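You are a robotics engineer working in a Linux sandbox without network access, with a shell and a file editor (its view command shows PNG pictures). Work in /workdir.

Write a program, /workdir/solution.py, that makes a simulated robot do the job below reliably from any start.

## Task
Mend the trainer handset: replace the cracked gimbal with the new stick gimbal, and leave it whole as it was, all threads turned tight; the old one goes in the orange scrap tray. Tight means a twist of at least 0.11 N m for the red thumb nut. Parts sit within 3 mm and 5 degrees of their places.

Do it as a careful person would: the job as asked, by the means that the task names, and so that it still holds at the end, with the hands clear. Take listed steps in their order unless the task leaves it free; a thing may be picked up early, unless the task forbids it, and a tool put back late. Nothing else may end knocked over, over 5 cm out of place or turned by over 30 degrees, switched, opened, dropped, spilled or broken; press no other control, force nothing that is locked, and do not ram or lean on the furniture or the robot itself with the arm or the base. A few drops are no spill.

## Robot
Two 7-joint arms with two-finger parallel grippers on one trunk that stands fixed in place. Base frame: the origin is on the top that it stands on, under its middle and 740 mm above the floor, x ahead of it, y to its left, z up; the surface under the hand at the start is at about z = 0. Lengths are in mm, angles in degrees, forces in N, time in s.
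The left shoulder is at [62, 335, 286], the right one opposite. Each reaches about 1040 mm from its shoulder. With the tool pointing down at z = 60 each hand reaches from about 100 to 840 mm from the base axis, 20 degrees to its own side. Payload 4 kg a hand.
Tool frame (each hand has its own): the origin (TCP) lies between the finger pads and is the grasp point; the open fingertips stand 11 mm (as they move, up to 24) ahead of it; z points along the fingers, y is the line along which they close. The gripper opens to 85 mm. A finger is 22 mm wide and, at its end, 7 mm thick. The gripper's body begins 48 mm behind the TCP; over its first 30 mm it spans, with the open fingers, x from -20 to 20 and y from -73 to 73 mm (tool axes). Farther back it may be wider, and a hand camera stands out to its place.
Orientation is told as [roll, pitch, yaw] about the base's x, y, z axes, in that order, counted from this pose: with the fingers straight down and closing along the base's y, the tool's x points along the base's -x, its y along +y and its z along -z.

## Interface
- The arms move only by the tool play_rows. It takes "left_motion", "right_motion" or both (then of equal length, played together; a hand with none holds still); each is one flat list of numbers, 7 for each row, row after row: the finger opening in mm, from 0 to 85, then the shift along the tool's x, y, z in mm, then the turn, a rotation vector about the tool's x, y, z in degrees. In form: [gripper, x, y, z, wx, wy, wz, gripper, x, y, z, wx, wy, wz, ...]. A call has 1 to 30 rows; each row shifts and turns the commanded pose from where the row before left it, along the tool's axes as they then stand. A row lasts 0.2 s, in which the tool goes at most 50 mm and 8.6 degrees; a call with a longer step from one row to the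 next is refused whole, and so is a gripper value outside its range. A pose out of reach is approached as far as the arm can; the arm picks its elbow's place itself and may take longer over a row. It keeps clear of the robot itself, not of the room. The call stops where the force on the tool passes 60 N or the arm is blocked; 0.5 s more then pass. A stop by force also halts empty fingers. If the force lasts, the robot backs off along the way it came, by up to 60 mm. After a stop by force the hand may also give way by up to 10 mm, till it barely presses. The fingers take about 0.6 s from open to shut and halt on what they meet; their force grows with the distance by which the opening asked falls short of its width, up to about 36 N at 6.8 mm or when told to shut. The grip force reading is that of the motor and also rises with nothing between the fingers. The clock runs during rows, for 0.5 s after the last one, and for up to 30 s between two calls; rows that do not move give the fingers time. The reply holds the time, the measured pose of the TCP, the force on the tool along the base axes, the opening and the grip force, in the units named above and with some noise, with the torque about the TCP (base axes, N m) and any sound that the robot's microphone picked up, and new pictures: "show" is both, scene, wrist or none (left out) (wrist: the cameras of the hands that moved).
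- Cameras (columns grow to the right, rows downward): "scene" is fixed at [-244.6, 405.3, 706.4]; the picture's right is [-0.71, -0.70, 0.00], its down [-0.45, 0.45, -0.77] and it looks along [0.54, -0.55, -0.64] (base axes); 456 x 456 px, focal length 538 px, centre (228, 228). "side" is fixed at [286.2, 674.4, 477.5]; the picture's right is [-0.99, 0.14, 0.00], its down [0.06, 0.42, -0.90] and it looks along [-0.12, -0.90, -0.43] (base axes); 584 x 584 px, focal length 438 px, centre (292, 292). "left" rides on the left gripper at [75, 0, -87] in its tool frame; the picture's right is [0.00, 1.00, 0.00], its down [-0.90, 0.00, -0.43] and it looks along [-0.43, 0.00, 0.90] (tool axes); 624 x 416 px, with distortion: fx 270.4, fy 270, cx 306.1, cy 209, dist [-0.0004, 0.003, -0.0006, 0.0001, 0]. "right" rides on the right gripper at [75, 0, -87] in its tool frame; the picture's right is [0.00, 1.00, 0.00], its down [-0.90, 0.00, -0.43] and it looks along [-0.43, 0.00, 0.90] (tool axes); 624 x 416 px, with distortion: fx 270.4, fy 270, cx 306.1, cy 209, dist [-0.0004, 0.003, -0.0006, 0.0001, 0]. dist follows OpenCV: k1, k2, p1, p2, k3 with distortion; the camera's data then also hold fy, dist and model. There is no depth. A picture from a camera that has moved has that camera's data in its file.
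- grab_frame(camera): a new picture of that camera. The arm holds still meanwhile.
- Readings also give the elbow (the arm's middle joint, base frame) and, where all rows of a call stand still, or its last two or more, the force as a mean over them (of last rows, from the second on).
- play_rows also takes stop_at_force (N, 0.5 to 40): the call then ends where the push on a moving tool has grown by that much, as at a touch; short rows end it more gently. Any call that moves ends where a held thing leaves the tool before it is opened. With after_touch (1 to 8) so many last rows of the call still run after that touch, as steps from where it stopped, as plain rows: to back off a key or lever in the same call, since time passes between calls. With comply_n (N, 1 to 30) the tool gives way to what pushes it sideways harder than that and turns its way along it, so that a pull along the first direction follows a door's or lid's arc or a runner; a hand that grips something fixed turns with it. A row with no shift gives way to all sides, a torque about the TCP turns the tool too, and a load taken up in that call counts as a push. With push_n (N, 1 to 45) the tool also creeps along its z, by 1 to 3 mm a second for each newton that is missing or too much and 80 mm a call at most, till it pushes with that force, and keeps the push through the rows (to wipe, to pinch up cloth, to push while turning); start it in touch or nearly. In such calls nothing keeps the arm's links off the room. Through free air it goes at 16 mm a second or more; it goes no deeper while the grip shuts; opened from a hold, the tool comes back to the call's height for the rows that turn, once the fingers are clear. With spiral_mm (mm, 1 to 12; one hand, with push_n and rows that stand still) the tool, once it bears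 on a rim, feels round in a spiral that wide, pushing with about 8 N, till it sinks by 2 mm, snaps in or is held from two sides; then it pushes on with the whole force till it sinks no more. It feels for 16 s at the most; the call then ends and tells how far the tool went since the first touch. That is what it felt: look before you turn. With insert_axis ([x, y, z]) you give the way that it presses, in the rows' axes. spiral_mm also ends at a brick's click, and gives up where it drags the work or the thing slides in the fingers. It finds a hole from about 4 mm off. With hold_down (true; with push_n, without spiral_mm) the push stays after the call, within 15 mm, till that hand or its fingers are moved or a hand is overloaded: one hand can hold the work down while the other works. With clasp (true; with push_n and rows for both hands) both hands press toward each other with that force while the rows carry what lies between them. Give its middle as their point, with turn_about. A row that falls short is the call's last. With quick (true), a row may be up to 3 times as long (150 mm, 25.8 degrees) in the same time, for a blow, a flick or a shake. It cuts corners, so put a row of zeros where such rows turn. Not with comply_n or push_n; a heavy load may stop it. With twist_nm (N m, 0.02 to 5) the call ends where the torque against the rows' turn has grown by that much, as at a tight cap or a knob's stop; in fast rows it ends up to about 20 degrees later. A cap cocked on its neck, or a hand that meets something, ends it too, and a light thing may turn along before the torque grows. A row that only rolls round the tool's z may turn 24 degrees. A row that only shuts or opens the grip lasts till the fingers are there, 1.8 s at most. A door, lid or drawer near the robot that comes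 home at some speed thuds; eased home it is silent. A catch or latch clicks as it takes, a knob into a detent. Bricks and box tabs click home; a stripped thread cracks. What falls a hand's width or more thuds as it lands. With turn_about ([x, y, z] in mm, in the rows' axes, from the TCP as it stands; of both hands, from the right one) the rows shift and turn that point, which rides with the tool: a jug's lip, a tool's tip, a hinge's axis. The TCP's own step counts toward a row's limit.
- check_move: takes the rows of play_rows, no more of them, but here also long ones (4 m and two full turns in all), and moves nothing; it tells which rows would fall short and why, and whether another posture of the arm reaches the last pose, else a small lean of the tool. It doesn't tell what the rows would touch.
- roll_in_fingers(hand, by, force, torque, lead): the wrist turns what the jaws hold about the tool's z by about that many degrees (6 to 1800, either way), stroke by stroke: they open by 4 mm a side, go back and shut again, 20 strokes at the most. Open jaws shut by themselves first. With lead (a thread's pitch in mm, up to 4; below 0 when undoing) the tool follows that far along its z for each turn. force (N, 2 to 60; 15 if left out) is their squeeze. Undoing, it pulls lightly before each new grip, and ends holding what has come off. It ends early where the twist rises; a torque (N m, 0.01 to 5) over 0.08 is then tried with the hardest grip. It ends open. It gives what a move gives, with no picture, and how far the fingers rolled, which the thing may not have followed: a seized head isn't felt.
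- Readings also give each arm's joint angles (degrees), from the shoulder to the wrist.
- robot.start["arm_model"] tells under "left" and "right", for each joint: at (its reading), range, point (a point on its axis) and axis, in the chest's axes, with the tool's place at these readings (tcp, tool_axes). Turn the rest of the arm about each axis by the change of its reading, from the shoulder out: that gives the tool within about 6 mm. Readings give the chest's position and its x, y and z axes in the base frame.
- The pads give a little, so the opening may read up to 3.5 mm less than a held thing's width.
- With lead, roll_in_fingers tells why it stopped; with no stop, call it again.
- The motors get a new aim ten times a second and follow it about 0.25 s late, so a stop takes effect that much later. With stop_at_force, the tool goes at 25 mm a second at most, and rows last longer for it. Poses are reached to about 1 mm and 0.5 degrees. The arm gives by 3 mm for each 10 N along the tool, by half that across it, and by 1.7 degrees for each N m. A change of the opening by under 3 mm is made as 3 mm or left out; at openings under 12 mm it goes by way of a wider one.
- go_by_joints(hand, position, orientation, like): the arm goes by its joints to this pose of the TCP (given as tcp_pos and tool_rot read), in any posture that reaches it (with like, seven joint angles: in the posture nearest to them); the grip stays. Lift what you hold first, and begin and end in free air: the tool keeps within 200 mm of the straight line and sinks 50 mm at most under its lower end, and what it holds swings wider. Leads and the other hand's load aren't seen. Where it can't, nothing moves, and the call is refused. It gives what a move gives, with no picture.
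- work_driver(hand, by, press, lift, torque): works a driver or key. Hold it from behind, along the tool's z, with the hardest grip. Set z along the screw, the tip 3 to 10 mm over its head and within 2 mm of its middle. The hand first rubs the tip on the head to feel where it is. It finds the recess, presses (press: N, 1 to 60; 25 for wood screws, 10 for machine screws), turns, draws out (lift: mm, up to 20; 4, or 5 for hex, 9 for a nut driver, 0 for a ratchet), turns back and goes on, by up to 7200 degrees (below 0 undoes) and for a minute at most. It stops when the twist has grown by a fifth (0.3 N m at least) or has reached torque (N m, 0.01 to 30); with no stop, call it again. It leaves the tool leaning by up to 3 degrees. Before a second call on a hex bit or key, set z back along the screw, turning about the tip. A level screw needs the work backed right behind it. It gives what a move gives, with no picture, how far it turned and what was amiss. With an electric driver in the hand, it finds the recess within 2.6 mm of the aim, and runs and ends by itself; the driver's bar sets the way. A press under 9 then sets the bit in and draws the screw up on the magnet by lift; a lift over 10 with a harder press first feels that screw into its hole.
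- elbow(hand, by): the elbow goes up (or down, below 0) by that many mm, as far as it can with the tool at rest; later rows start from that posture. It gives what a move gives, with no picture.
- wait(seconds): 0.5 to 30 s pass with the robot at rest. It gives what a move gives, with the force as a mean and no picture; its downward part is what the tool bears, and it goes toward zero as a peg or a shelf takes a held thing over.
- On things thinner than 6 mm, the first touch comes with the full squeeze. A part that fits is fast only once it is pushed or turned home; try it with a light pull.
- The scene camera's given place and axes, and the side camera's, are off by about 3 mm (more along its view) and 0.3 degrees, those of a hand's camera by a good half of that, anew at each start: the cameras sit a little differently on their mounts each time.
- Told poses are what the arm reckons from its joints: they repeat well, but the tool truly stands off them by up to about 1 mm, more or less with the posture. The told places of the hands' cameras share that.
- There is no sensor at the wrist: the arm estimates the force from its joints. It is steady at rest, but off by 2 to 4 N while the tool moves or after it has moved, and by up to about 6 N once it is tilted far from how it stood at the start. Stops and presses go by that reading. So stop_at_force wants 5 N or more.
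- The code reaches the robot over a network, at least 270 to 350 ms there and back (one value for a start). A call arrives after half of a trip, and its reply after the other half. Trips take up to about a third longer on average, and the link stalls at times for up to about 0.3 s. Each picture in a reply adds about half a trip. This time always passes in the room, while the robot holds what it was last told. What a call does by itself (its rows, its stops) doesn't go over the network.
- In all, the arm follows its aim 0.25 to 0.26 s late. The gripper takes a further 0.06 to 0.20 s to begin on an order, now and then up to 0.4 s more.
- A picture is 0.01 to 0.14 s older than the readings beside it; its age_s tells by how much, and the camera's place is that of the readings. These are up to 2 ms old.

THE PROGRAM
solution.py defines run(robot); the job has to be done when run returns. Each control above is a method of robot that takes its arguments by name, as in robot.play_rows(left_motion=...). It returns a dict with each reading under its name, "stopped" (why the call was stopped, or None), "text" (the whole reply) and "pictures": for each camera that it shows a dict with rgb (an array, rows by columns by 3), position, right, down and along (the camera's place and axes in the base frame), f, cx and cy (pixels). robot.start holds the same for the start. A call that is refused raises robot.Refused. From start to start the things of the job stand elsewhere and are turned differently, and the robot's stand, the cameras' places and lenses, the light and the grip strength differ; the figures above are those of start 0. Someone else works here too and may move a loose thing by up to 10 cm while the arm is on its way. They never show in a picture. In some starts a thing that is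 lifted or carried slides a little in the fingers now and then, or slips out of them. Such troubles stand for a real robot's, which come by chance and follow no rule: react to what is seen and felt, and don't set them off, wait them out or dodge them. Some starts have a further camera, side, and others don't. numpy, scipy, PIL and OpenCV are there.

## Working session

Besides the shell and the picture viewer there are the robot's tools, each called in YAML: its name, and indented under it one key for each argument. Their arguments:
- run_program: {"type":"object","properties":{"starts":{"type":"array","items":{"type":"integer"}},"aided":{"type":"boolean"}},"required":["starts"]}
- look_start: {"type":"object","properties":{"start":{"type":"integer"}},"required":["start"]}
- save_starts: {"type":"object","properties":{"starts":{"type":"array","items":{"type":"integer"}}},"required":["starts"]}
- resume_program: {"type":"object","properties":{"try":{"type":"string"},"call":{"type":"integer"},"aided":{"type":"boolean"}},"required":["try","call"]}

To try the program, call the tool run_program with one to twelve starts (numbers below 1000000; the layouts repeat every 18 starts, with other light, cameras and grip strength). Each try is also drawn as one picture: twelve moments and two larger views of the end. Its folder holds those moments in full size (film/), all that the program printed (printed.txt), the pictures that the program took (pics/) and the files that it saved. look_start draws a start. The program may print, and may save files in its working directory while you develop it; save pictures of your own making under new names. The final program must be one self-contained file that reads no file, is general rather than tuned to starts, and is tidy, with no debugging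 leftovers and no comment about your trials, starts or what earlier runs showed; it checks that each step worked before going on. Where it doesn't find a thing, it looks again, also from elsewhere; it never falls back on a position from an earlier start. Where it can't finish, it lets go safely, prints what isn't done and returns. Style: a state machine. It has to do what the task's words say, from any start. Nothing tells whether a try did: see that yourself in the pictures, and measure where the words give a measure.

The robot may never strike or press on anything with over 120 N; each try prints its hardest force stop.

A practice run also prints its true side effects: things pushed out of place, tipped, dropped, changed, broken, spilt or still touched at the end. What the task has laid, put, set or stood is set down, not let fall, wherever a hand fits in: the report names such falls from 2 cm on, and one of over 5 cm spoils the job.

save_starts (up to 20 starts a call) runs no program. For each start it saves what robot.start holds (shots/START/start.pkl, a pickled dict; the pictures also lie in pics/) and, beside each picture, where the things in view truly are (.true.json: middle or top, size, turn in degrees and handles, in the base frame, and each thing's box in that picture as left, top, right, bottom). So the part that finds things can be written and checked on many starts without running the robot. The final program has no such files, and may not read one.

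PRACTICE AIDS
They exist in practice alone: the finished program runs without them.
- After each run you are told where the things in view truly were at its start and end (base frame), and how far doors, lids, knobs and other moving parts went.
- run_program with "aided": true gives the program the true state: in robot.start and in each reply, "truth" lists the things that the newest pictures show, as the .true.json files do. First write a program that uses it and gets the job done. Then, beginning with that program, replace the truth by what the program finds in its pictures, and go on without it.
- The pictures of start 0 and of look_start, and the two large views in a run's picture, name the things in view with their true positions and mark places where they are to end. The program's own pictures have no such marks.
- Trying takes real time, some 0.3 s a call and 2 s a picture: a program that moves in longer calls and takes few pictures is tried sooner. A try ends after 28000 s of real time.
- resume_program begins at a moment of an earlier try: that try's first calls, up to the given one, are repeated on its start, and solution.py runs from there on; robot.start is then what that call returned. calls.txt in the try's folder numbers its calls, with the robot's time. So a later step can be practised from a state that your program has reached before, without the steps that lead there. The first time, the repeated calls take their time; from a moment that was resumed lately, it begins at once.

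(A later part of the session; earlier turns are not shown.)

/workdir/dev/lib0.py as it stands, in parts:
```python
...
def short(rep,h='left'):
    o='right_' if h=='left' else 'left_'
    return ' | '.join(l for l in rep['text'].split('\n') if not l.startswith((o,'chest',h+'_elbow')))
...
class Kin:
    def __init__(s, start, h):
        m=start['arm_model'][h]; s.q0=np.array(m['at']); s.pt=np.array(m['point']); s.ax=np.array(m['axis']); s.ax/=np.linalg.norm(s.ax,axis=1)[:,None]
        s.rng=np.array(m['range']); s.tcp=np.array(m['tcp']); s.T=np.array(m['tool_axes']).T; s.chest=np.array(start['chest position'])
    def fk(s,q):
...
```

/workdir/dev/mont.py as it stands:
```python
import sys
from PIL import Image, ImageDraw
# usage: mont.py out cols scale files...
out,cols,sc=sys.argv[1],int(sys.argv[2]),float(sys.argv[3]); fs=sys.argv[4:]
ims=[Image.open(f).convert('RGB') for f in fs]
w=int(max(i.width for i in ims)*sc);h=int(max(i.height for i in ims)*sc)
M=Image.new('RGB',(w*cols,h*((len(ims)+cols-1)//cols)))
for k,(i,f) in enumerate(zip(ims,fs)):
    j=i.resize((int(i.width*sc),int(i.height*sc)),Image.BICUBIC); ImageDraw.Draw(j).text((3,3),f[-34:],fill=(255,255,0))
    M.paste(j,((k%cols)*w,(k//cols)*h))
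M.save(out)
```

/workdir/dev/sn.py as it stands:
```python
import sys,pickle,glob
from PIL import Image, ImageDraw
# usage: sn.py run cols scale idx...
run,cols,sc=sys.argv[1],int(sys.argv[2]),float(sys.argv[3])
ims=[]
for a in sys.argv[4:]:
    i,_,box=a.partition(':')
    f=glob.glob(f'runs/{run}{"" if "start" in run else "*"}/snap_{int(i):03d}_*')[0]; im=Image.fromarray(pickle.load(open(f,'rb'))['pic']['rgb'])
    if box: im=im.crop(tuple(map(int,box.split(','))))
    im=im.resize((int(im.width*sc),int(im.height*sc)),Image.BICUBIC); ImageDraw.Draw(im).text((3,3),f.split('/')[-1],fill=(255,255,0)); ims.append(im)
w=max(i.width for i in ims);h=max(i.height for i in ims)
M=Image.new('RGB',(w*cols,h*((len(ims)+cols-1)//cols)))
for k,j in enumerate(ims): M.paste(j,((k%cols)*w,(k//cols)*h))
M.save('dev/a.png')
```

run_program:
  starts: [5,13,8,10,0,11]
  aided: true

```text
start 5: the program ran to its end; ended at 59 s after 17 calls; force stops 0; side effects: none; picture: runs/010_start5/film.png
truly, at the start (base frame, mm): blue handset body middle [289.0, 16.0, 27.0], turned -68.0 degrees; stick gimbal middle [259.0, 54.0, 40.0], turned -68.0 degrees; stick gimbal middle [120.0, 96.0, 26.0], turned -51.0 degrees; handset faceplate middle [276.0, 11.0, 48.0], turned -68.0 degrees; red thumb nut middle [229.0, -8.0, 48.0], turned -68.0 degrees; red thumb nut middle [324.0, 30.0, 48.0], turned -68.0 degrees; cracked gimbal middle [294.0, -33.0, 40.0], turned -68.0 degrees; orange scrap tray top [317.0, -227.0, 4.0], turned 87.0 degrees; leaflet middle [551.0, 115.0, 133.0], turned -86.0 degrees; orange scrap tray middle [317.0, -227.0, 15.0], turned -93.0 degrees
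truly, at the end (base frame, mm): blue handset body middle [317.0, 65.0, 27.0], turned -172.0 degrees; stick gimbal middle [361.0, 85.0, 40.0], turned -172.0 degrees; stick gimbal middle [120.0, 96.0, 26.0], turned -51.0 degrees; handset faceplate middle [315.0, 78.0, 48.0], turned -172.0 degrees; red thumb nut middle [308.0, 129.0, 48.0], turned -172.0 degrees; red thumb nut middle [322.0, 28.0, 48.0], turned 135.0 degrees; cracked gimbal middle [268.0, 72.0, 40.0], turned -172.0 degrees; orange scrap tray top [317.0, -227.0, 4.0], turned 87.0 degrees; leaflet middle [551.0, 115.0, 133.0], turned -86.0 degrees; orange scrap tray middle [317.0, -227.0, 15.0], turned -93.0 degrees
.0, 167.0, 54.0], 'yaw': -68.0, 'tilt': 0, 'foot_top_z': [0.0, 54.0]}, {'name': 'stick gimbal', 'centre': [259.0, 54.0, 40.0], 'size': [48.0, 48.0, 52.0], 'yaw': -68.0, 'tilt': 0, 'foot_top_z': [14.0, 66.0]}, {'name': 'stick gimbal', 'centre': [120.0, 96.0, 26.0], 'size': [48.0, 48.0, 52.0], 'yaw': -51.0, 'tilt': 0, 'foot_top_z': [0.0, 52.0]}, {'name': 'handset faceplate', 'centre': [276.0, 11.0, 48.0], 'size': [175.0, 140.0, 20.0], 'yaw': -68.0, 'tilt': 0, 'foot_top_z': [38.0, 58.0]}, {'name': 'red thumb nut', 'centre': [229.0, -8.0, 48.0], 'size': [22.0, 22.0, 14.0], 'yaw': -68.0, 'tilt': 0, 'foot_top_z': [41.0, 55.0]}, {'name': 'red thumb nut', 'centre': [324.0, 30.0, 48.0], 'size': [22.0, 22.0, 14.0], 'yaw': -68.0, 'tilt': 0, 'foot_top_z': [41.0, 55.0]}, {'name': 'cracked gimbal', 'centre': [294.0, -33.0, 40.0], 'size': [48.0, 48.0, 52.0], 'yaw': -68.0, 'tilt': 0, 'foot_top_z': [14.0, 66.0]}, {'name': 'orange scrap tray', 'top': [317.0, -227.0, 4.0], 'size': [110.0, 100.0], 'yaw': 87.0}, {'name': 'leaflet', 'centre': [551.0, 115.0, 133.0], 'size': [420.0, 193.0, 265.0], 'yaw': -86.0, 'tilt':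 0, 'foot_top_z': [0.0, 265.0]}, {'name': 'orange scrap tray', 'centre': [317.0, -227.0, 15.0], 'size': [120.0, 110.0, 30.0], 'yaw': -93.0, 'tilt': 0, 'foot_top_z': [0.0, 30.0]}], 'pictures': {}}
   TRUE start nut [324.0, 30.0, 48.0] tilt 0 rel 0.0 body [289.0, 16.0, 27.0] -68.0
grip 0 -> 20.8 40.5 [-1.2, 0.4, -0.5] [324.2, 29.9, 67.8]
loosen (21.5, [324.3, 30.2, 67.9], [0.1, -0.2, -168.3], [0.6, 0.0, -0.2], 0.19, 20.5) {'stopped': None, 'stops so far': 1}
   TRUE loose nut [324.0, 30.0, 49.0] tilt 0 rel 59.0 body [289.0, 16.0, 27.0] -68.0
roll 0.12 (36.3, [324.1, 29.7, 67.6], [-0.1, -0.1, 112.0], [-1.02, 1.55, -0.78], 0.2, 31.4) {'stopped': 'the twist at the wrist rose to the torque asked for', 'stops so far': 1, 'fingers rolled': 67.0, 'strokes': 3}
   TRUE  nut [324.0, 30.0, 48.0] tilt 0 rel -22.0 body [289.0, 16.0, 27.0] -68.0
roll 0.2 (48.2, [324.0, 29.4, 67.7], [0.0, -0.1, 95.4], [-0.18, 0.71, -0.85], 0.25, 31.4) {'stopped': 'the twist at the wrist rose to the torque asked for', 'stops so far': 1, 'fingers rolled': 11.0, 'strokes': 2}
   TRUE  nut [324.0, 30.0, 48.0] tilt 0 rel -40.0 body [289.0, 16.0, 27.0] -68.0
roll 0.3 (58.5, [321.9, 29.0, 68.2], [-0.2, -0.1, -24.7], [-1.74, 0.68, -0.31], 0.08, 31.4) {'stopped': None, 'stops so far': 1, 'fingers rolled': 120.0, 'strokes': 2}
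   TRUE  nut [322.0, 28.0, 48.0] tilt 0 rel -53.0 body [317.0, 65.0, 27.0] -172.0

start 13: the program ran to its end; ended at 68 s after 48 calls; force stops 0; side effects: trainer nut1 is still touched; picture: runs/010_start13/film.png
truly, at the start (base frame, mm): blue handset body middle [315.0, 60.0, 27.0], turned -73.0 degrees; stick gimbal middle [288.0, 101.0, 40.0], turned -73.0 degrees; stick gimbal middle [382.0, 284.0, 26.0], turned -69.0 degrees; handset faceplate middle [302.0, 56.0, 48.0], turned -73.0 degrees; red thumb nut middle [253.0, 41.0, 48.0], turned -73.0 degrees; red thumb nut middle [351.0, 71.0, 48.0], turned -73.0 degrees; cracked gimbal middle [316.0, 11.0, 40.0], turned -73.0 degrees; orange scrap tray top [186.0, -176.0, 4.0], turned 108.0 degrees; leaflet middle [606.0, 62.0, 133.0], turned -94.0 degrees; orange scrap tray middle [186.0, -176.0, 15.0], turned -72.0 degrees
truly, at the end (base frame, mm): blue handset body middle [314.0, 60.0, 27.0], turned -73.0 degrees; stick gimbal middle [288.0, 101.0, 40.0], turned -73.0 degrees; stick gimbal middle [382.0, 284.0, 26.0], turned -69.0 degrees; handset faceplate middle [302.0, 56.0, 48.0], turned -73.0 degrees; red thumb nut middle [253.0, 41.0, 48.0], turned -73.0 degrees; red thumb nut middle [350.0, 70.0, 48.0], turned -119.0 degrees; cracked gimbal middle [315.0, 11.0, 40.0], turned -73.0 degrees; orange scrap tray top [186.0, -176.0, 4.0], turned 108.0 degrees; leaflet middle [606.0, 62.0, 133.0], turned -94.0 degrees; orange scrap tray middle [186.0, -176.0, 15.0], turned -72.0 degrees
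 asked; the commanded pose is now the measured one
tw0.12 (47.5, [350.5, 70.9, 67.7], [0.4, 0.0, 117.1], [-1.4, -0.1, 1.5], 0.06, 20.4) {'stopped': 'stopped in row 3 (left hand): the torque grew by the amount asked; the commanded pose is now the measured one', 'the right upper arm leant on something, up to 8 N': '', 'stops so far': 1, 'stopped in row 3 (left hand)': 'the torque grew by the amount asked; the commanded pose is now the measured one'}
   TRUE  nut [350.0, 71.0, 48.0] tilt 0 rel -13.0 body [315.0, 60.0, 27.0] -73.0
STOP stopped in row 3 (left hand): the torque grew by the amount asked; the commanded pose is now the measured one
tw0.12 (49.3, [350.5, 70.9, 67.7], [0.3, 0.0, 112.3], [-0.1, 0.1, 1.4], 0.02, 20.4) {'stopped': 'stopped in row 3 (left hand): the torque grew by the amount asked; the commanded pose is now the measured one', 'the right upper arm leant on something, up to 8 N': '', 'stops so far': 1, 'stopped in row 3 (left hand)': 'the torque grew by the amount asked; the commanded pose is now the measured one'}
   TRUE  nut [350.0, 71.0, 48.0] tilt 0 rel -17.0 body [315.0, 60.0, 27.0] -73.0
STOP stopped in row 8 (left hand): the torque grew by the amount asked; the commanded pose is now the measured one
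tw0.2 (53.1, [350.4, 70.9, 67.6], [0.2, 0.1, 90.5], [-1.4, 2.3, 2.4], -0.09, 20.4) {'stopped': 'stopped in row 8 (left hand): the torque grew by the amount asked; the commanded pose is now the measured one', 'the right upper arm leant on something, up to 8 N': '', 'stops so far': 1, 'stopped in row 8 (left hand)': 'the torque grew by the amount asked; the commanded pose is now the measured one'}
   TRUE  nut [350.0, 71.0, 48.0] tilt 0 rel -39.0 body [315.0, 60.0, 27.0] -73.0
STOP stopped in row 3 (left hand): the torque grew by the amount asked; the commanded pose is now the measured one
tw0.3 (54.9, [350.3, 70.8, 67.6], [0.1, 0.1, 87.5], [-1.8, -0.4, -0.7], -0.06, 20.4) {'stopped': 'stopped in row 3 (left hand): the torque grew by the amount asked; the commanded pose is now the measured one', 'the right upper arm leant on something, up to 8 N': '', 'stops so far': 1, 'stopped in row 3 (left hand)': 'the torque grew by the amount asked; the commanded pose is now the measured one'}
   TRUE  nut [351.0, 71.0, 48.0] tilt 0 rel -42.0 body [315.0, 60.0, 27.0] -73.0
   AVG slip 0.32 sd 0.061 [0.26, 0.24, 0.33, 0.41, 0.29, 0.31, 0.31, 0.3, 0.32, 0.24, 0.41, 0.42]
   TRUE  nut [350.0, 70.0, 48.0] tilt 0 rel -46.0 body [314.0, 60.0, 27.0] -73.0

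start 8: the program ran to its end; ended at 49 s after 23 calls; force stops 0; side effects: trainer face is still touched; trainer nut1 is still touched; picture: runs/010_start8/film.png
truly, at the start (base frame, mm): blue handset body middle [290.0, 80.0, 27.0], turned -120.0 degrees; stick gimbal middle [302.0, 127.0, 40.0], turned -120.0 degrees; stick gimbal middle [247.0, 243.0, 26.0], turned 105.0 degrees; handset faceplate middle [278.0, 87.0, 48.0], turned -120.0 degrees; red thumb nut middle [234.0, 112.0, 48.0], turned -120.0 degrees; red thumb nut middle [322.0, 61.0, 48.0], turned -120.0 degrees; cracked gimbal middle [255.0, 46.0, 40.0], turned -120.0 degrees; orange scrap tray top [250.0, -173.0, 4.0], turned 118.0 degrees; leaflet middle [578.0, 70.0, 133.0], turned -91.0 degrees; orange scrap tray middle [250.0, -173.0, 15.0], turned -62.0 degrees
truly, at the end (base frame, mm): blue handset body middle [290.0, 78.0, 27.0], turned -121.0 degrees; stick gimbal middle [303.0, 126.0, 40.0], turned -121.0 degrees; stick gimbal middle [247.0, 243.0, 26.0], turned 105.0 degrees; handset faceplate middle [278.0, 85.0, 48.0], turned -121.0 degrees; red thumb nut middle [235.0, 111.0, 48.0], turned -121.0 degrees; red thumb nut middle [322.0, 59.0, 48.0], turned 155.0 degrees; cracked gimbal middle [255.0, 45.0, 40.0], turned -121.0 degrees; orange scrap tray top [250.0, -173.0, 4.0], turned 118.0 degrees; leaflet middle [578.0, 70.0, 133.0], turned -91.0 degrees; orange scrap tray middle [250.0, -173.0, 15.0], turned -62.0 degrees
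ed gimbal', 'centre': [255.0, 46.0, 40.0], 'size': [48.0, 48.0, 52.0], 'yaw': -120.0, 'tilt': 0, 'foot_top_z': [14.0, 66.0]}, {'name': 'orange scrap tray', 'top': [250.0, -173.0, 4.0], 'size': [110.0, 100.0], 'yaw': 118.0}, {'name': 'leaflet', 'centre': [578.0, 70.0, 133.0], 'size': [420.0, 193.0, 265.0], 'yaw': -91.0, 'tilt': 0, 'foot_top_z': [0.0, 265.0]}, {'name': 'orange scrap tray', 'centre': [250.0, -173.0, 15.0], 'size': [120.0, 110.0, 30.0], 'yaw': -62.0, 'tilt': 0, 'foot_top_z': [0.0, 30.0]}], 'pictures': {}}
   TRUE start nut [322.0, 61.0, 48.0] tilt 0 rel 0.0 body [290.0, 80.0, 27.0] -120.0
grip 0 -> 21.3 33.0 [0.6, 1.7, 2.8] [322.6, 60.5, 67.6]
loosen (24.7, [322.8, 61.1, 68.0], [-0.1, 0.2, -165.9], [1.2, 0.7, 1.4], 0.04, 20.4) {'stopped': None, 'the right upper arm leant on something, up to 11 N': '', 'stops so far': 1}
   TRUE loose nut [322.0, 60.0, 49.0] tilt 0 rel 65.0 body [289.0, 79.0, 27.0] -120.0
run (28.1, [322.6, 60.0, 67.8], [-0.2, -0.1, 139.9], [-0.8, -0.7, 0.5], 0.01, 20.4) {'stopped': None, 'the right upper arm leant on something, up to 11 N': '', 'stops so far': 1}
   TRUE  nut [322.0, 60.0, 48.0] tilt 0 rel 11.0 body [289.0, 79.0, 27.0] -120.0
push5 (32.2, [322.3, 59.9, 67.7], [-0.2, 0.1, 119.9], [-1.4, -0.2, 6.9], 0.08, 20.4) {'stopped': None, 'the right upper arm leant on something, up to 10 N': '', 'stops so far': 1}
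   TRUE  nut [322.0, 60.0, 48.0] tilt 0 rel -8.0 body [289.0, 79.0, 27.0] -120.0
push10 (36.2, [322.1, 59.7, 67.5], [0.0, 0.0, 100.2], [-3.4, 2.0, 10.1], 0.3, 20.4) {'stopped': None, 'the right upper arm leant on something, up to 11 N': '', 'stops so far': 1}
   TRUE  nut [322.0, 60.0, 48.0] tilt 0 rel -27.0 body [289.0, 79.0, 27.0] -120.0
push20 (40.2, [321.9, 59.4, 65.6], [0.0, 0.1, 80.2], [-3.8, -0.7, 18.6], 0.19, 20.4) {'stopped': None, 'the right upper arm leant on something, up to 12 N': '', 'stops so far': 1}
   TRUE  nut [322.0, 60.0, 48.0] tilt 0 rel -45.0 body [289.0, 79.0, 27.0] -120.0
push30 (44.4, [321.7, 59.3, 65.5], [-0.2, 0.0, 60.5], [-6.5, 3.3, 30.8], 0.32, 20.4) {'stopped': None, 'the right upper arm leant on something, up to 10 N': '', 'stops so far': 1}
   TRUE  nut [322.0, 60.0, 48.0] tilt 0 rel -64.0 body [290.0, 79.0, 27.0] -121.0
push40 (48.5, [321.5, 59.2, 65.5], [-0.1, -0.3, 40.6], [-8.6, 6.0, 40.9], 0.33, 20.4) {'stopped': None, 'the right upper arm leant on something, up to 11 N': '', 'stops so far': 1}
   TRUE  nut [322.0, 59.0, 48.0] tilt 0 rel -84.0 body [290.0, 79.0, 27.0] -121.0

start 10: the program ran to its end; ended at 165 s after 62 calls; force stops 0; side effects: trainer nut1 is still touched; picture: runs/010_start10/film.png
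truly, at the start (base frame, mm): blue handset body middle [283.0, -60.0, 27.0], turned -129.0 degrees; stick gimbal middle [302.0, -15.0, 40.0], turned -129.0 degrees; stick gimbal middle [177.0, 120.0, 26.0], turned 65.0 degrees; handset faceplate middle [272.0, -52.0, 48.0], turned -129.0 degrees; red thumb nut middle [233.0, -20.0, 48.0], turned -129.0 degrees; red thumb nut middle [312.0, -83.0, 48.0], turned -129.0 degrees; cracked gimbal middle [243.0, -88.0, 40.0], turned -129.0 degrees; orange scrap tray top [252.0, -329.0, 4.0], turned 99.0 degrees; leaflet middle [548.0, -85.0, 133.0], turned -86.0 degrees; orange scrap tray middle [252.0, -329.0, 15.0], turned -81.0 degrees
truly, at the end (base frame, mm): blue handset body middle [282.0, -65.0, 27.0], turned -131.0 degrees; stick gimbal middle [302.0, -21.0, 40.0], turned -131.0 degrees; stick gimbal middle [177.0, 120.0, 26.0], turned 65.0 degrees; handset faceplate middle [272.0, -56.0, 48.0], turned -131.0 degrees; red thumb nut middle [233.0, -23.0, 48.0], turned -131.0 degrees; red thumb nut middle [313.0, -90.0, 67.0], turned 106.0 degrees; cracked gimbal middle [241.0, -92.0, 40.0], turned -131.0 degrees; orange scrap tray top [252.0, -329.0, 4.0], turned 99.0 degrees; leaflet middle [548.0, -85.0, 133.0], turned -86.0 degrees; orange scrap tray middle [252.0, -329.0, 15.0], turned -81.0 degrees
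, 'stopped in row 22 (left hand)': "the force on the tool changed by as much as was asked; the commanded pose now lies on the row's line, as far along as the tool got"}
   TRUE  nut [310.0, -90.0, 53.0] tilt 0 rel -123.0 body [282.0, -66.0, 27.0] -131.0
move left [311.2 -88.6  87.8] [  0.1  -0.2 -82.4] -> [311.3, -88.7, 88.1] [0.4, 0.1, -82.5] F [0.5, -0.3, -0.1] w 21.6 j [83.7, 43.1, 39.8, 96.6, -32.9, 52.5, -128.5] t 150.9
move left [312.2 -88.6  87.8] [  0.1  -0.2 -82.4] -> [311.6, -88.4, 87.1] [0.0, -0.2, -82.4] F [0.9, -0.3, 0.6] w 21.6 j [83.2, 43.0, 39.5, 96.7, -33.3, 52.4, -127.9] t 151.9
STOP stopped in row 14 (left hand): the force on the tool changed by as much as was asked; the commanded pose now lies on the row's line, as far along as the tool got
down(2, 0) (156.1, [311.4, -88.3, 80.4], [0.0, -0.1, -82.4], [0.2, 0.5, 1.0], 0.08, 21.6) {'stopped': "stopped in row 14 (left hand): the force on the tool changed by as much as was asked; the commanded pose now lies on the row's line, as far along as the tool got", 'stopped in row 14 (left hand)': "the force on the tool changed by as much as was asked; the commanded pose now lies on the row's line, as far along as the tool got"}
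   TRUE  nut [311.0, -90.0, 60.0] tilt 1 rel -123.0 body [282.0, -65.0, 27.0] -131.0
move left [312.2 -88.6  87.8] [  0.1  -0.2 -82.4] -> [312.9, -88.5, 88.3] [0.0, -0.2, -82.4] F [0.1, -0.7, 0.2] w 21.6 j [83.0, 43.0, 39.5, 96.6, -33.2, 52.5, -127.9] t 158.0
move left [313.2 -88.6  87.8] [  0.1  -0.2 -82.4] -> [313.6, -89.0, 87.7] [0.0, -0.2, -82.4] F [0.1, -0.2, 0.6] w 21.6 j [82.9, 43.1, 39.4, 96.4, -33.2, 52.6, -127.9] t 159.2
STOP stopped in row 13 (left hand): the force on the tool changed by as much as was asked; the commanded pose now lies on the row's line, as far along as the tool got
down(3, 0) (163.1, [313.3, -88.9, 81.8], [0.0, -0.2, -82.5], [1.8, 0.6, 2.1], 0.2, 21.6) {'stopped': "stopped in row 13 (left hand): the force on the tool changed by as much as was asked; the commanded pose now lies on the row's line, as far along as the tool got", 'stopped in row 13 (left hand)': "the force on the tool changed by as much as was asked; the commanded pose now lies on the row's line, as far along as the tool got"}
   TRUE  nut [313.0, -90.0, 61.0] tilt 1 rel -123.0 body [282.0, -65.0, 27.0] -131.0
move left [313.2 -88.6  87.8] [  0.1  -0.2 -82.4] -> [313.5, -88.6, 87.6] [0.0, -0.2, -82.4] F [0.0, 0.1, -1.4] w 21.6 j [82.9, 43.0, 39.4, 96.5, -33.2, 52.5, -127.9] t 165.0

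start 0: the program ran to its end; ended at 171 s after 62 calls; force stops 0; side effects: trainer nut1 is still touched; picture: runs/010_start0/film.png
truly, at the start (base frame, mm): blue handset body middle [265.0, -69.0, 27.0], turned -40.0 degrees; stick gimbal middle [221.0, -49.0, 40.0], turned -40.0 degrees; stick gimbal middle [85.0, 73.0, 26.0], turned 155.0 degrees; handset faceplate middle [257.0, -80.0, 48.0], turned -40.0 degrees; red thumb nut middle [224.0, -118.0, 48.0], turned -40.0 degrees; red thumb nut middle [290.0, -41.0, 48.0], turned -40.0 degrees; cracked gimbal middle [292.0, -110.0, 40.0], turned -40.0 degrees; orange scrap tray top [335.0, -306.0, 4.0], turned 101.0 degrees; leaflet middle [543.0, 10.0, 133.0], turned -91.0 degrees; orange scrap tray middle [335.0, -306.0, 15.0], turned -79.0 degrees
truly, at the end (base frame, mm): blue handset body middle [269.0, -61.0, 27.0], turned -38.0 degrees; stick gimbal middle [224.0, -43.0, 40.0], turned -38.0 degrees; stick gimbal middle [85.0, 73.0, 26.0], turned 155.0 degrees; handset faceplate middle [261.0, -71.0, 48.0], turned -38.0 degrees; red thumb nut middle [229.0, -111.0, 48.0], turned -38.0 degrees; red thumb nut middle [292.0, -32.0, 68.0], turned -149.0 degrees; cracked gimbal middle [297.0, -100.0, 40.0], turned -38.0 degrees; orange scrap tray top [335.0, -306.0, 4.0], turned 101.0 degrees; leaflet middle [543.0, 10.0, 133.0], turned -91.0 degrees; orange scrap tray middle [335.0, -306.0, 15.0], turned -79.0 degrees
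d in row 24 (left hand)': "the force on the tool changed by as much as was asked; the commanded pose now lies on the row's line, as far along as the tool got"}
   TRUE  nut [292.0, -35.0, 53.0] tilt 0 rel -122.0 body [268.0, -64.0, 27.0] -39.0
move left [291.7 -35.1  86.8] [ -0.1  -0.2 -82.5] -> [291.6, -34.7, 86.7] [-0.1, -0.2, -82.4] F [0.8, 0.0, 0.1] w 21.1 j [86.0, 38.6, 43.1, 108.2, -35.7, 47.4, -121.6] t 151.6
move left [291.7 -34.1  86.8] [ -0.1  -0.2 -82.5] -> [291.5, -34.6, 86.4] [-0.1, -0.1, -82.4] F [0.8, 0.0, 0.1] w 21.1 j [86.0, 38.7, 43.1, 108.2, -35.7, 47.4, -121.6] t 152.7
STOP stopped in row 24 (left hand): the force on the tool changed by as much as was asked; the commanded pose now lies on the row's line, as far along as the tool got
down(0, 2) (158.9, [291.4, -33.6, 72.9], [-0.2, -0.2, -82.6], [1.2, -0.2, 1.5], 0.15, 21.1) {'stopped': "stopped in row 24 (left hand): the force on the tool changed by as much as was asked; the commanded pose now lies on the row's line, as far along as the tool got", 'stopped in row 24 (left hand)': "the force on the tool changed by as much as was asked; the commanded pose now lies on the row's line, as far along as the tool got"}
   TRUE  nut [292.0, -33.0, 53.0] tilt 0 rel -120.0 body [269.0, -63.0, 27.0] -39.0
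move left [291.7 -34.1  86.8] [ -0.1  -0.2 -82.5] -> [292.0, -34.3, 86.7] [-0.1, -0.2, -82.4] F [0.7, -1.1, 0.0] w 20.5 j [85.9, 38.6, 43.0, 108.2, -35.6, 47.3, -121.6] t 161.2
move left [291.7 -33.1  86.8] [ -0.1  -0.2 -82.5] -> [291.4, -33.3, 87.0] [-0.1, -0.1, -82.5] F [0.6, -1.5, 0.6] w 20.5 j [86.0, 38.5, 43.0, 108.4, -35.5, 47.2, -121.6] t 162.4
STOP stopped in row 24 (left hand): the force on the tool changed by as much as was asked; the commanded pose now lies on the row's line, as far along as the tool got
down(0, 3) (168.8, [291.5, -33.3, 72.7], [0.0, -0.2, -82.4], [0.3, -1.6, 1.1], 0.04, 20.5) {'stopped': "stopped in row 24 (left hand): the force on the tool changed by as much as was asked; the commanded pose now lies on the row's line, as far along as the tool got", 'stopped in row 24 (left hand)': "the force on the tool changed by as much as was asked; the commanded pose now lies on the row's line, as far along as the tool got"}
   TRUE  nut [292.0, -32.0, 53.0] tilt 0 rel -111.0 body [269.0, -62.0, 27.0] -38.0
move left [291.7 -33.1  86.8] [ -0.1  -0.2 -82.5] -> [291.3, -33.7, 87.4] [-0.1, -0.1, -82.5] F [0.2, 0.0, -0.1] w 20.5 j [86.0, 38.4, 42.9, 108.3, -35.4, 47.3, -121.7] t 171.1

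start 11: the program ran to its end; ended at 264 s after 75 calls; force stops 0; side effects: trainer nut1 is still touched; picture: runs/010_start11/film.png
truly, at the start (base frame, mm): blue handset body middle [226.0, -146.0, 27.0], turned -82.0 degrees; stick gimbal middle [206.0, -102.0, 40.0], turned -82.0 degrees; stick gimbal middle [236.0, 53.0, 26.0], turned 85.0 degrees; handset faceplate middle [213.0, -148.0, 48.0], turned -82.0 degrees; red thumb nut middle [162.0, -156.0, 48.0], turned -82.0 degrees; red thumb nut middle [263.0, -141.0, 48.0], turned -82.0 degrees; cracked gimbal middle [219.0, -195.0, 40.0], turned -82.0 degrees; orange scrap tray top [342.0, -347.0, 4.0], turned 67.0 degrees; leaflet middle [549.0, 60.0, 133.0], turned -107.0 degrees; orange scrap tray middle [342.0, -347.0, 15.0], turned -113.0 degrees
truly, at the end (base frame, mm): blue handset body middle [221.0, -150.0, 27.0], turned -83.0 degrees; stick gimbal middle [202.0, -105.0, 40.0], turned -83.0 degrees; stick gimbal middle [236.0, 53.0, 26.0], turned 85.0 degrees; handset faceplate middle [208.0, -151.0, 48.0], turned -83.0 degrees; red thumb nut middle [157.0, -158.0, 48.0], turned -83.0 degrees; red thumb nut middle [258.0, -145.0, 48.0], turned 77.0 degrees; cracked gimbal middle [213.0, -198.0, 40.0], turned -83.0 degrees; orange scrap tray top [342.0, -347.0, 4.0], turned 67.0 degrees; orange scrap tray middle [342.0, -347.0, 15.0], turned -113.0 degrees; leaflet middle [549.0, 60.0, 133.0], turned -107.0 degrees
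.0, 52.0] tilt 0 rel 60.0 body [220.0, -150.0, 28.0] -83.0
back (188.6, [258.7, -145.1, 71.8], [-0.1, 0.0, -90.6], [0.5, -1.3, -0.5], -0.1, 32.4) {'stopped': None}
on (196.8, [258.2, -144.6, 71.4], [0.0, -0.1, -30.8], [0.9, -1.3, 1.5], -0.07, 20.5) {'stopped': None}
   TRUE  nut [258.0, -145.0, 51.0] tilt 0 rel 120.0 body [221.0, -150.0, 28.0] -83.0
back (204.7, [258.9, -144.4, 71.4], [0.0, 0.0, -90.7], [-0.9, -2.9, 0.0], -0.13, 32.4) {'stopped': None}
on (214.3, [258.5, -144.5, 71.9], [0.1, -0.2, -30.8], [-0.6, -0.7, 0.5], -0.08, 21.6) {'stopped': None}
   TRUE  nut [258.0, -145.0, 51.0] tilt 0 rel 179.0 body [221.0, -150.0, 28.0] -83.0
back (222.0, [258.4, -144.8, 71.8], [0.2, -0.2, -90.7], [-0.9, 0.4, 0.3], -0.08, 32.4) {'stopped': None}
on (230.4, [258.6, -144.7, 71.2], [-0.3, -0.2, -30.6], [0.3, 0.9, -1.4], -0.12, 21.6) {'stopped': None}
   TRUE  nut [258.0, -145.0, 49.0] tilt 0 rel -120.0 body [221.0, -150.0, 27.0] -83.0
back (238.2, [258.5, -145.6, 71.6], [0.2, -0.1, -90.9], [0.1, -0.8, -0.4], -0.07, 31.6) {'stopped': None}
on (244.6, [258.8, -145.2, 71.6], [-0.2, -0.1, -31.0], [1.1, -0.6, 1.5], -0.06, 20.5) {'stopped': None}
   TRUE  nut [258.0, -145.0, 49.0] tilt 0 rel -60.0 body [221.0, -150.0, 27.0] -83.0
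back (251.4, [258.9, -144.6, 71.3], [0.1, 0.0, -90.6], [-0.2, -1.2, -0.6], -0.1, 32.4) {'stopped': None}
STOP stopped in row 13 (left hand): the torque grew by the amount asked; the commanded pose is now the measured one
on (255.3, [258.7, -144.8, 71.4], [0.2, 0.3, 139.9], [2.0, -1.4, 0.0], -0.18, 21.6) {'stopped': 'stopped in row 13 (left hand): the torque grew by the amount asked; the commanded pose is now the measured one', 'stopped in row 13 (left hand)': 'the torque grew by the amount asked; the commanded pose is now the measured one'}
   TRUE  nut [258.0, -145.0, 48.0] tilt 0 rel 165.0 body [221.0, -150.0, 27.0] -83.0
back (260.9, [258.7, -144.7, 71.4], [-0.1, -0.2, -24.9], [-1.0, 0.0, -0.7], -0.08, 32.4) {'stopped': None}
STOP stopped in row 4 (left hand): the torque grew by the amount asked; the commanded pose is now the measured one
on (262.9, [258.9, -144.4, 71.5], [-0.1, -0.2, -35.0], [0.6, 0.6, 1.1], -0.23, 20.5) {'stopped': 'stopped in row 4 (left hand): the torque grew by the amount asked; the commanded pose is now the measured one', 'stopped in row 4 (left hand)': 'the torque grew by the amount asked; the commanded pose is now the measured one'}
   TRUE  nut [258.0, -145.0, 48.0] tilt 0 rel 160.0 body [221.0, -150.0, 27.0] -83.0
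```

```bash
cd /workdir; for s in 13 8 5; do grep -E "^(move right|STOP|goj)" runs/010_start$s/printed.txt | head -4| cut -c1-230; done; python3 - <<'E'
import pickle
for s in (13,8,5,0,10,11):
    d=pickle.load(open(f'/workdir/shots/{s}/start.pkl','rb')); print(s,d['right_elbow'],d['right_joint angles'],d['left_elbow'])
E
grep -E "^(\{)" runs/010_start13/printed.txt | cut -c1-420;  grep -E "AVG free|TRUE|^tw" runs/010_start13/printed.txt | cut -c1-130 | head -7;  echo; grep -E "TRUE" runs/010_start11/printed.txt | cut -c1-100 | head -14; grep -E "^(down|start|pull)" runs/010_start11/printed.txt | cut -c1-100; for s in 10 0; do grep -E "^(down|   TRUE)" runs/010_start$s/printed.txt | tail -9| cut -c1-92; done
```

```text
move right [451.8 -84.9 350. ] [0. 0. 0.] -> [451.9, -85.5, 350.1] [0.1, -0.1, 0.1] F [0.0, -1.0, 0.2] w 85.2 j [12.9, 23.4, -30.3, 72.3, 11.5, 87.2, 138.4] t 1.3
STOP stopped in row 9 (right hand): the arm was blocked (upper arm on something outside); the commanded pose is now the measured one
move right [ 330 -420  350] [ 0.1 -0.1  0.1] -> [332.7, -410.4, 351.1] [-0.7, -0.3, -0.4] F [0.5, 0.0, 0.3] w 85.2 j [-97.3, 22.7, -107.7, 100.8, 22.4, 86.5, 166.5] t 7.1
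goj (16.6, [350.8, 70.6, 349.6], [-0.2, -0.1, 138.1], [-0.8, 0.5, 0.5], -0.09, 85.2, [40, 11, -2, 86, 0, 83, 0], '')
move right [ 447.  -109.4  350. ] [-0.  -0.1 -0.1] -> [447.1, -109.7, 350.3] [0.1, -0.2, -0.1] F [1.6, 1.4, -3.0] w 85.1 j [7.5, 21.4, -33.6, 75.7, 11.7, 86.1, 140.0] t 1.2
STOP stopped in row 8 (right hand): the arm was blocked (upper arm on something outside); the commanded pose is now the measured one
move right [ 330 -420  350] [ 0.1 -0.2 -0.1] -> [368.1, -316.3, 351.7] [-0.3, -0.5, 0.4] F [2.3, 2.8, -1.7] w 85.1 j [-64.4, 32.9, -107.2, 97.6, 31.9, 92.6, 136.3] t 5.3
goj (15.5, [322.0, 61.4, 350.6], [0.1, -0.1, 134.4], [0.7, 0.1, 0.9], -0.02, 85.1, [45, 9, -1, 89, 0, 82, 0], '')
move right [ 449.8 -305.3  350. ] [ 0.  -0.1  0. ] -> [449.4, -305.6, 350.4] [0.0, -0.1, 0.0] F [0.8, 1.4, -0.1] w 85.1 j [-47.2, 32.7, -86.7, 85.0, 32.7, 92.3, 142.7] t 0.9
STOP stopped in row 5 (right hand): the arm was blocked; the commanded pose is now the measured one
move right [ 330 -420  350] [ 0.  -0.1  0. ] -> [378.1, -372.8, 351.1] [-0.5, -0.5, 0.2] F [0.2, 1.3, 0.1] w 85.1 j [-73.4, 30.7, -102.5, 96.0, 30.5, 91.0, 149.8] t 2.7
goj (12.4, [324.1, 29.5, 349.7], [-0.2, -0.1, 131.3], [0.1, 0.6, 0.5], 0.05, 85.1, [46, 12, -4, 85, 1, 83, -1], '')
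13 [242.0, -294.9, 664.0] [12.9, 26.5, -28.9, 86.4, 13.2, 70.5, 136.3] [294.0, 483.8, 600.1]
8 [222.1, -314.9, 674.0] [7.4, 23.3, -32.8, 85.4, 12.8, 75.0, 138.6] [221.1, 246.1, 665.9]
5 [206.0, -504.1, 639.9] [-47.3, 33.5, -86.2, 87.6, 33.5, 89.8, 141.7] [163.8, 346.0, 693.0]
0 [152.9, -306.0, 696.1] [18.5, 12.6, 44.4, 98.8, -9.2, 72.3, -151.9] [305.9, 209.0, 605.0]
10 [230.2, -189.1, 644.0] [42.5, 30.7, 81.0, 100.0, -31.2, 76.8, -135.0] [241.9, 267.1, 659.9]
11 [192.0, -358.1, 685.1] [-9.4, 18.2, 31.1, 90.1, -9.6, 74.4, -138.1] [215.0, 221.2, 662.0]
{'stopped': None, 'text': 'left hand would fall short: row 1 (row 1: joint 6, 7 at its end (1 is at the shoulder); short by 2.0 mm and 49.0 degrees; another posture of the arm reaches the last pose)', 'left hand would fall short': 'row 1 (row 1: joint 6, 7 at its end (1 is at the shoulder); short by 2.0 mm and 49.0 degrees; another posture of the arm reaches the last pose)', 'truth': [{'name': 'blue handset body', 'c
   TRUE start nut [351.0, 71.0, 48.0] tilt 0 rel 0.0 body [315.0, 60.0, 27.0] -73.0
   AVG free 0.038 sd 0.006 [0.03, 0.03, 0.04, 0.04, 0.03, 0.04, 0.04, 0.04, 0.05, 0.04, 0.04, 0.04]
   TRUE loose nut [351.0, 71.0, 49.0] tilt 0 rel 68.0 body [315.0, 60.0, 27.0] -73.0
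tw0.08 (44.0, [350.5, 70.9, 67.7], [0.3, 0.1, 123.3], [-1.8, 0.7, -0.6], 0.14, 20.4) {'stopped': None, 'the right upper arm leant 
   TRUE  nut [350.0, 71.0, 48.0] tilt 0 rel -7.0 body [315.0, 60.0, 27.0] -73.0
tw0.08 (45.5, [350.5, 70.9, 67.7], [0.4, 0.1, 122.6], [-0.4, 2.4, -0.4], -0.01, 20.4) {'stopped': 'stopped in row 2 (left hand): t
   TRUE  nut [350.0, 71.0, 48.0] tilt 0 rel -7.0 body [315.0, 60.0, 27.0] -73.0

   TRUE start nut [263.0, -141.0, 48.0] tilt 0 rel 0.0 body [226.0, -146.0, 27.0] -82.0
   TRUE  nut [262.0, -141.0, 49.0] tilt 0 rel -61.0 body [225.0, -147.0, 27.0] -82.0
   TRUE  nut [262.0, -141.0, 50.0] tilt 0 rel -121.0 body [225.0, -147.0, 27.0] -82.0
   TRUE  nut [262.0, -142.0, 50.0] tilt 0 rel -180.0 body [224.0, -147.0, 27.0] -82.0
   TRUE  nut [262.0, -142.0, 51.0] tilt 0 rel 119.0 body [224.0, -147.0, 27.0] -82.0
   TRUE  nut [261.0, -143.0, 52.0] tilt 0 rel 59.0 body [224.0, -148.0, 27.0] -82.0
   TRUE  nut [259.0, -144.0, 52.0] tilt 0 rel 1.0 body [222.0, -149.0, 27.0] -82.0
   TRUE  nut [259.0, -145.0, 53.0] tilt 0 rel -59.0 body [222.0, -149.0, 27.0] -82.0
   TRUE  nut [258.0, -145.0, 53.0] tilt 0 rel -119.0 body [221.0, -150.0, 27.0] -83.0
   TRUE off nut [258.0, -146.0, 67.0] tilt 0 rel -119.0 body [221.0, -150.0, 27.0] -83.0
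   TRUE  nut [258.0, -145.0, 61.0] tilt 0 rel -119.0 body [221.0, -150.0, 27.0] -83.0
   TRUE  nut [258.0, -145.0, 53.0] tilt 0 rel -60.0 body [221.0, -150.0, 27.0] -83.0
   TRUE  nut [258.0, -145.0, 53.0] tilt 0 rel -60.0 body [221.0, -150.0, 27.0] -83.0
   TRUE  nut [258.0, -145.0, 52.0] tilt 0 rel -1.0 body [221.0, -150.0, 27.0] -83.0
down(0, 0) (138.6, [258.6, -144.9, 81.1], [0.2, 0.1, -90.9], [-0.1, -1.8, 0.5], -0.23, 20.5) {'stopp
start (147.9, [258.5, -145.2, 73.0], [0.0, 0.2, -30.8], [-0.2, -0.4, 2.9], -0.11, 20.5) {'stopped': 
pull (150.4, [258.5, -145.1, 73.0], [0.0, 0.3, -30.7], [0.13, -1.49, -1.69], -0.09, 20.5) {'stopped'
   TRUE off nut [310.0, -90.0, 67.0] tilt 0 rel -124.0 body [282.0, -65.0, 27.0] -131.0
down(0, 0) (139.2, [310.5, -88.9, 73.4], [0.0, -0.2, -82.4], [0.1, -1.2, 0.6], 0.06, 21.6) {
   TRUE  nut [310.0, -90.0, 53.0] tilt 0 rel -124.0 body [282.0, -66.0, 27.0] -131.0
down(1, 0) (148.4, [310.8, -88.7, 73.4], [0.0, -0.2, -82.4], [-0.5, 0.7, 1.2], 0.08, 21.6) {
   TRUE  nut [310.0, -90.0, 53.0] tilt 0 rel -123.0 body [282.0, -66.0, 27.0] -131.0
down(2, 0) (156.1, [311.4, -88.3, 80.4], [0.0, -0.1, -82.4], [0.2, 0.5, 1.0], 0.08, 21.6) {'
   TRUE  nut [311.0, -90.0, 60.0] tilt 1 rel -123.0 body [282.0, -65.0, 27.0] -131.0
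down(3, 0) (163.1, [313.3, -88.9, 81.8], [0.0, -0.2, -82.5], [1.8, 0.6, 2.1], 0.2, 21.6) {'s
   TRUE  nut [313.0, -90.0, 61.0] tilt 1 rel -123.0 body [282.0, -65.0, 27.0] -131.0
   TRUE off nut [293.0, -35.0, 67.0] tilt 0 rel -124.0 body [269.0, -65.0, 27.0] -39.0
down(0, 0) (139.6, [291.7, -36.1, 72.6], [-0.2, -0.2, -82.4], [1.1, -2.4, -0.2], 0.3, 21.6) 
   TRUE  nut [292.0, -36.0, 53.0] tilt 0 rel -124.0 body [268.0, -65.0, 27.0] -39.0
down(0, 1) (149.1, [291.7, -35.0, 73.0], [-0.2, -0.2, -82.5], [1.5, -0.8, -1.7], 0.16, 21.6)
   TRUE  nut [292.0, -35.0, 53.0] tilt 0 rel -122.0 body [268.0, -64.0, 27.0] -39.0
down(0, 2) (158.9, [291.4, -33.6, 72.9], [-0.2, -0.2, -82.6], [1.2, -0.2, 1.5], 0.15, 21.1) 
   TRUE  nut [292.0, -33.0, 53.0] tilt 0 rel -120.0 body [269.0, -63.0, 27.0] -39.0
down(0, 3) (168.8, [291.5, -33.3, 72.7], [0.0, -0.2, -82.4], [0.3, -1.6, 1.1], 0.04, 20.5) {
   TRUE  nut [292.0, -32.0, 53.0] tilt 0 rel -111.0 body [269.0, -62.0, 27.0] -38.0
```

```bash
cd /workdir; cat > dev/tables.py <<'E'
import pickle,cv2,numpy as np
def proj(pic,P):
    d=P-pic['position']; z=d@pic['along']; return pic['cx']+pic['f']*(d@pic['right'])/z, pic['cy']+pic.get('fy',pic['f'])*(d@pic['down'])/z, z
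tiles=[]
for s in [0,1,2,3,5,6,7,8,9,10,11,12,13,14,15,16,17]:
    d=pickle.load(open(f'shots/{s}/start.pkl','rb'))
    X,Y=np.meshgrid(np.arange(900,-600,-8.),np.arange(1100,-1100,-8.),indexing='ij'); P=np.stack([X,Y,0*X],-1)
    acc=np.zeros(X.shape+(3,),np.uint8)
    for c,pic in d['pictures'].items():
        u,v,z=proj(pic,P); u[z<1]=-9
        im=cv2.remap(pic['rgb'],u.astype('f'),v.astype('f'),cv2.INTER_LINEAR)
        g=lambda a:a[...,0].astype(int)*2-a[...,2]
        m=g(im)>g(acc); acc[m]=im[m]
    for x,y in ((0,0),(60,330),(60,-330)): cv2.circle(acc,(int((1100-y)/8),int((900-x)/8)),6,(255,0,255),1)
    cv2.putText(acc,str(s),(3,14),0,.5,(255,255,0)); tiles.append(acc)
tiles+= [tiles[0]*0]*3
cv2.imwrite('dev/a.png',np.vstack([np.hstack(tiles[i*4:i*4+4]) for i in range(5)])[...,::-1])
E
python3 dev/tables.py
```

```text
(no output)
```

View /workdir/dev/a.png

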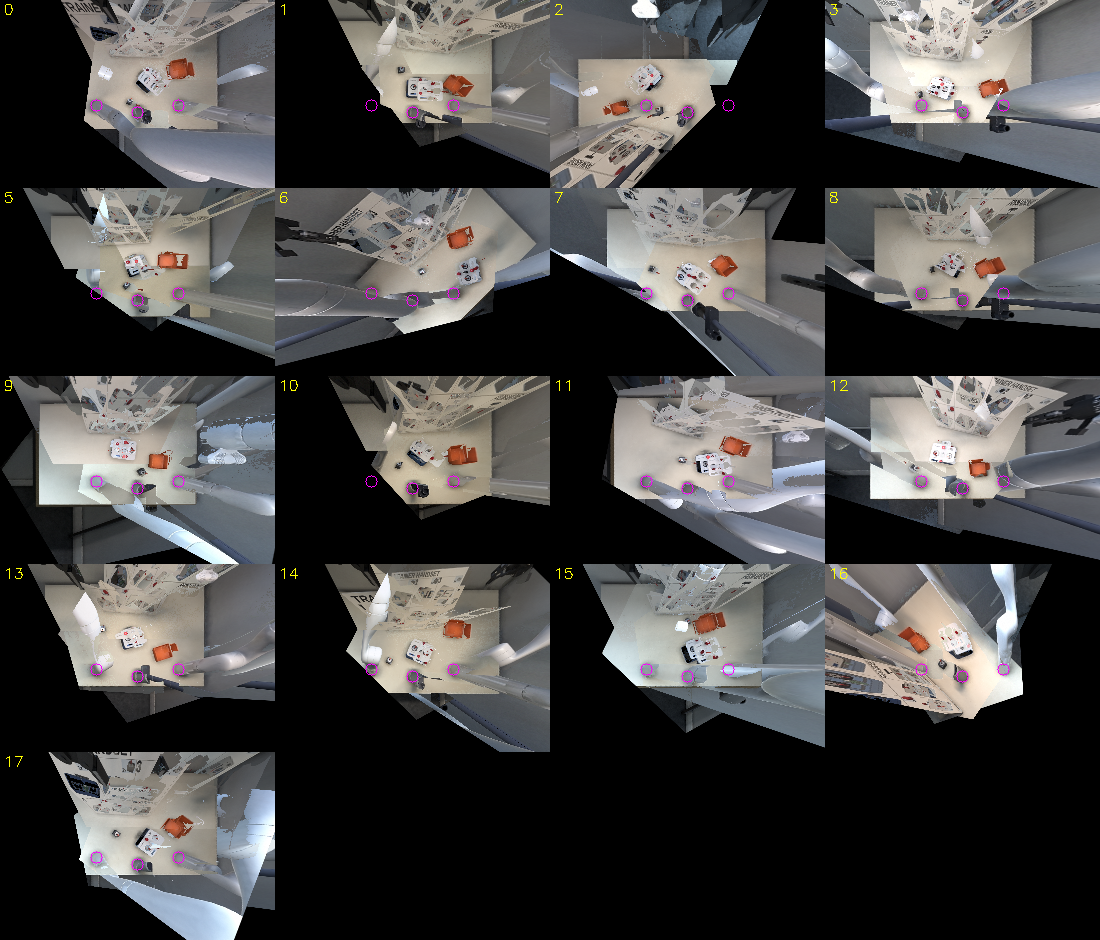

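```bash
cd /workdir
cat > dev/dist.py <<'E'
import json,glob,numpy as np,sys
for s in map(int,sys.argv[1:]):
    th={}
    for f in glob.glob(f'shots/{s}/pics/*.true.json'):
        for t in json.load(open(f))['things']:
            c=t.get('centre',t.get('top')); n=t['name']
            if n=='stick gimbal': n='new' if c[2]<30 else 'good'
            th[(n,tuple(c[:2]))]=t
    if not th: continue
    g=lambda n:[np.array(k[1]) for k in sorted(th) if n in k[0]]
    o=f'{s:2d} plate {g("plate")[0]} cr {g("cracked")[0]}'
    for b in ((60,330),(60,-330)):
        o+=' | '+' '.join(n[:2]+':'+','.join(str(int(np.linalg.norm(p-b))) for p in g(n)) for n in ('nut','cracked','tray','new'))
    print(o,'| mast',int(min(np.linalg.norm(p) for p in g('nut'))))
E
python3 dev/dist.py 0 1 2 3 5 6 7 8 9 10 11 12 13 14 15 16 17
```

```text
 0 plate [257. -80.] cr [ 292. -110.] | nu:477,436 cr:497 tr:692 ne:258 | nu:268,369 cr:319 tr:276 ne:403 | mast 253
 1 plate [193. -27.] cr [193. -74.] | nu:365,401 cr:425 tr:645 ne:362 | nu:314,354 cr:288 tr:164 ne:516 | mast 144
 2 plate [275. 296.] cr [241. 329.] | nu:193,250 cr:181 tr:191 ne:118 | nu:616,708 cr:683 tr:851 ne:548 | mast 353
 3 plate [191. 167.] cr [175. 122.] | nu:167,254 cr:237 tr:539 ne:89 | nu:520,511 cr:466 tr:186 ne:680 | mast 233
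 5 plate [276.  11.] cr [294. -33.] | nu:377,399 cr:431 tr:613 ne:241 | nu:363,446 cr:378 tr:276 ne:430 | mast 229
 6 plate [ 228. -463.] cr [ 274. -451.] | nu:759,861 cr:809 tr:815 ne:437 | nu:176,256 cr:245 tr:422 ne:312 | mast 466
 7 plate [200.  -5.] cr [237. -34.] | nu:390,341 cr:404 tr:626 ne:202 | nu:305,403 cr:344 tr:247 ne:648 | mast 174
 8 plate [278.  87.] cr [255.  46.] | nu:278,375 cr:344 tr:537 ne:206 | nu:475,470 cr:423 tr:246 ne:602 | mast 259
 9 plate [315. 127.] cr [309.  81.] | nu:282,369 cr:352 tr:503 ne:359 | nu:506,544 cr:480 tr:243 ne:317 | mast 296
10 plate [272. -52.] cr [243. -88.] | nu:390,483 cr:456 tr:686 ne:240 | nu:355,352 cr:303 tr:192 ne:464 | mast 233
11 plate [ 213. -148.] cr [ 219. -195.] | nu:496,512 cr:548 tr:733 ne:328 | nu:201,277 cr:208 tr:282 ne:421 | mast 224
12 plate [276. 148.] cr [266. 102.] | nu:238,328 cr:307 tr:468 ne:121 | nu:516,537 cr:478 tr:219 ne:726 | mast 276
13 plate [302.  56.] cr [316.  11.] | nu:347,389 cr:409 tr:521 ne:325 | nu:418,495 cr:426 tr:198 ne:693 | mast 256
14 plate [191. -34.] cr [173. -78.] | nu:355,423 cr:423 tr:714 ne:151 | nu:326,328 cr:276 tr:314 ne:529 | mast 144
15 plate [198. -33.] cr [216. -76.] | nu:392,390 cr:434 tr:569 ne:496 | nu:292,366 cr:298 tr:407 ne:508 | mast 159
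16 plate [237.   4.] cr [280.  23.] | nu:320,421 cr:377 tr:195 ne:177 | nu:412,348 cr:415 tr:693 ne:484 | mast 222
17 plate [192. -67.] cr [231. -94.] | nu:450,390 cr:457 tr:647 ne:240 | nu:243,344 cr:291 tr:243 ne:551 | mast 196
```

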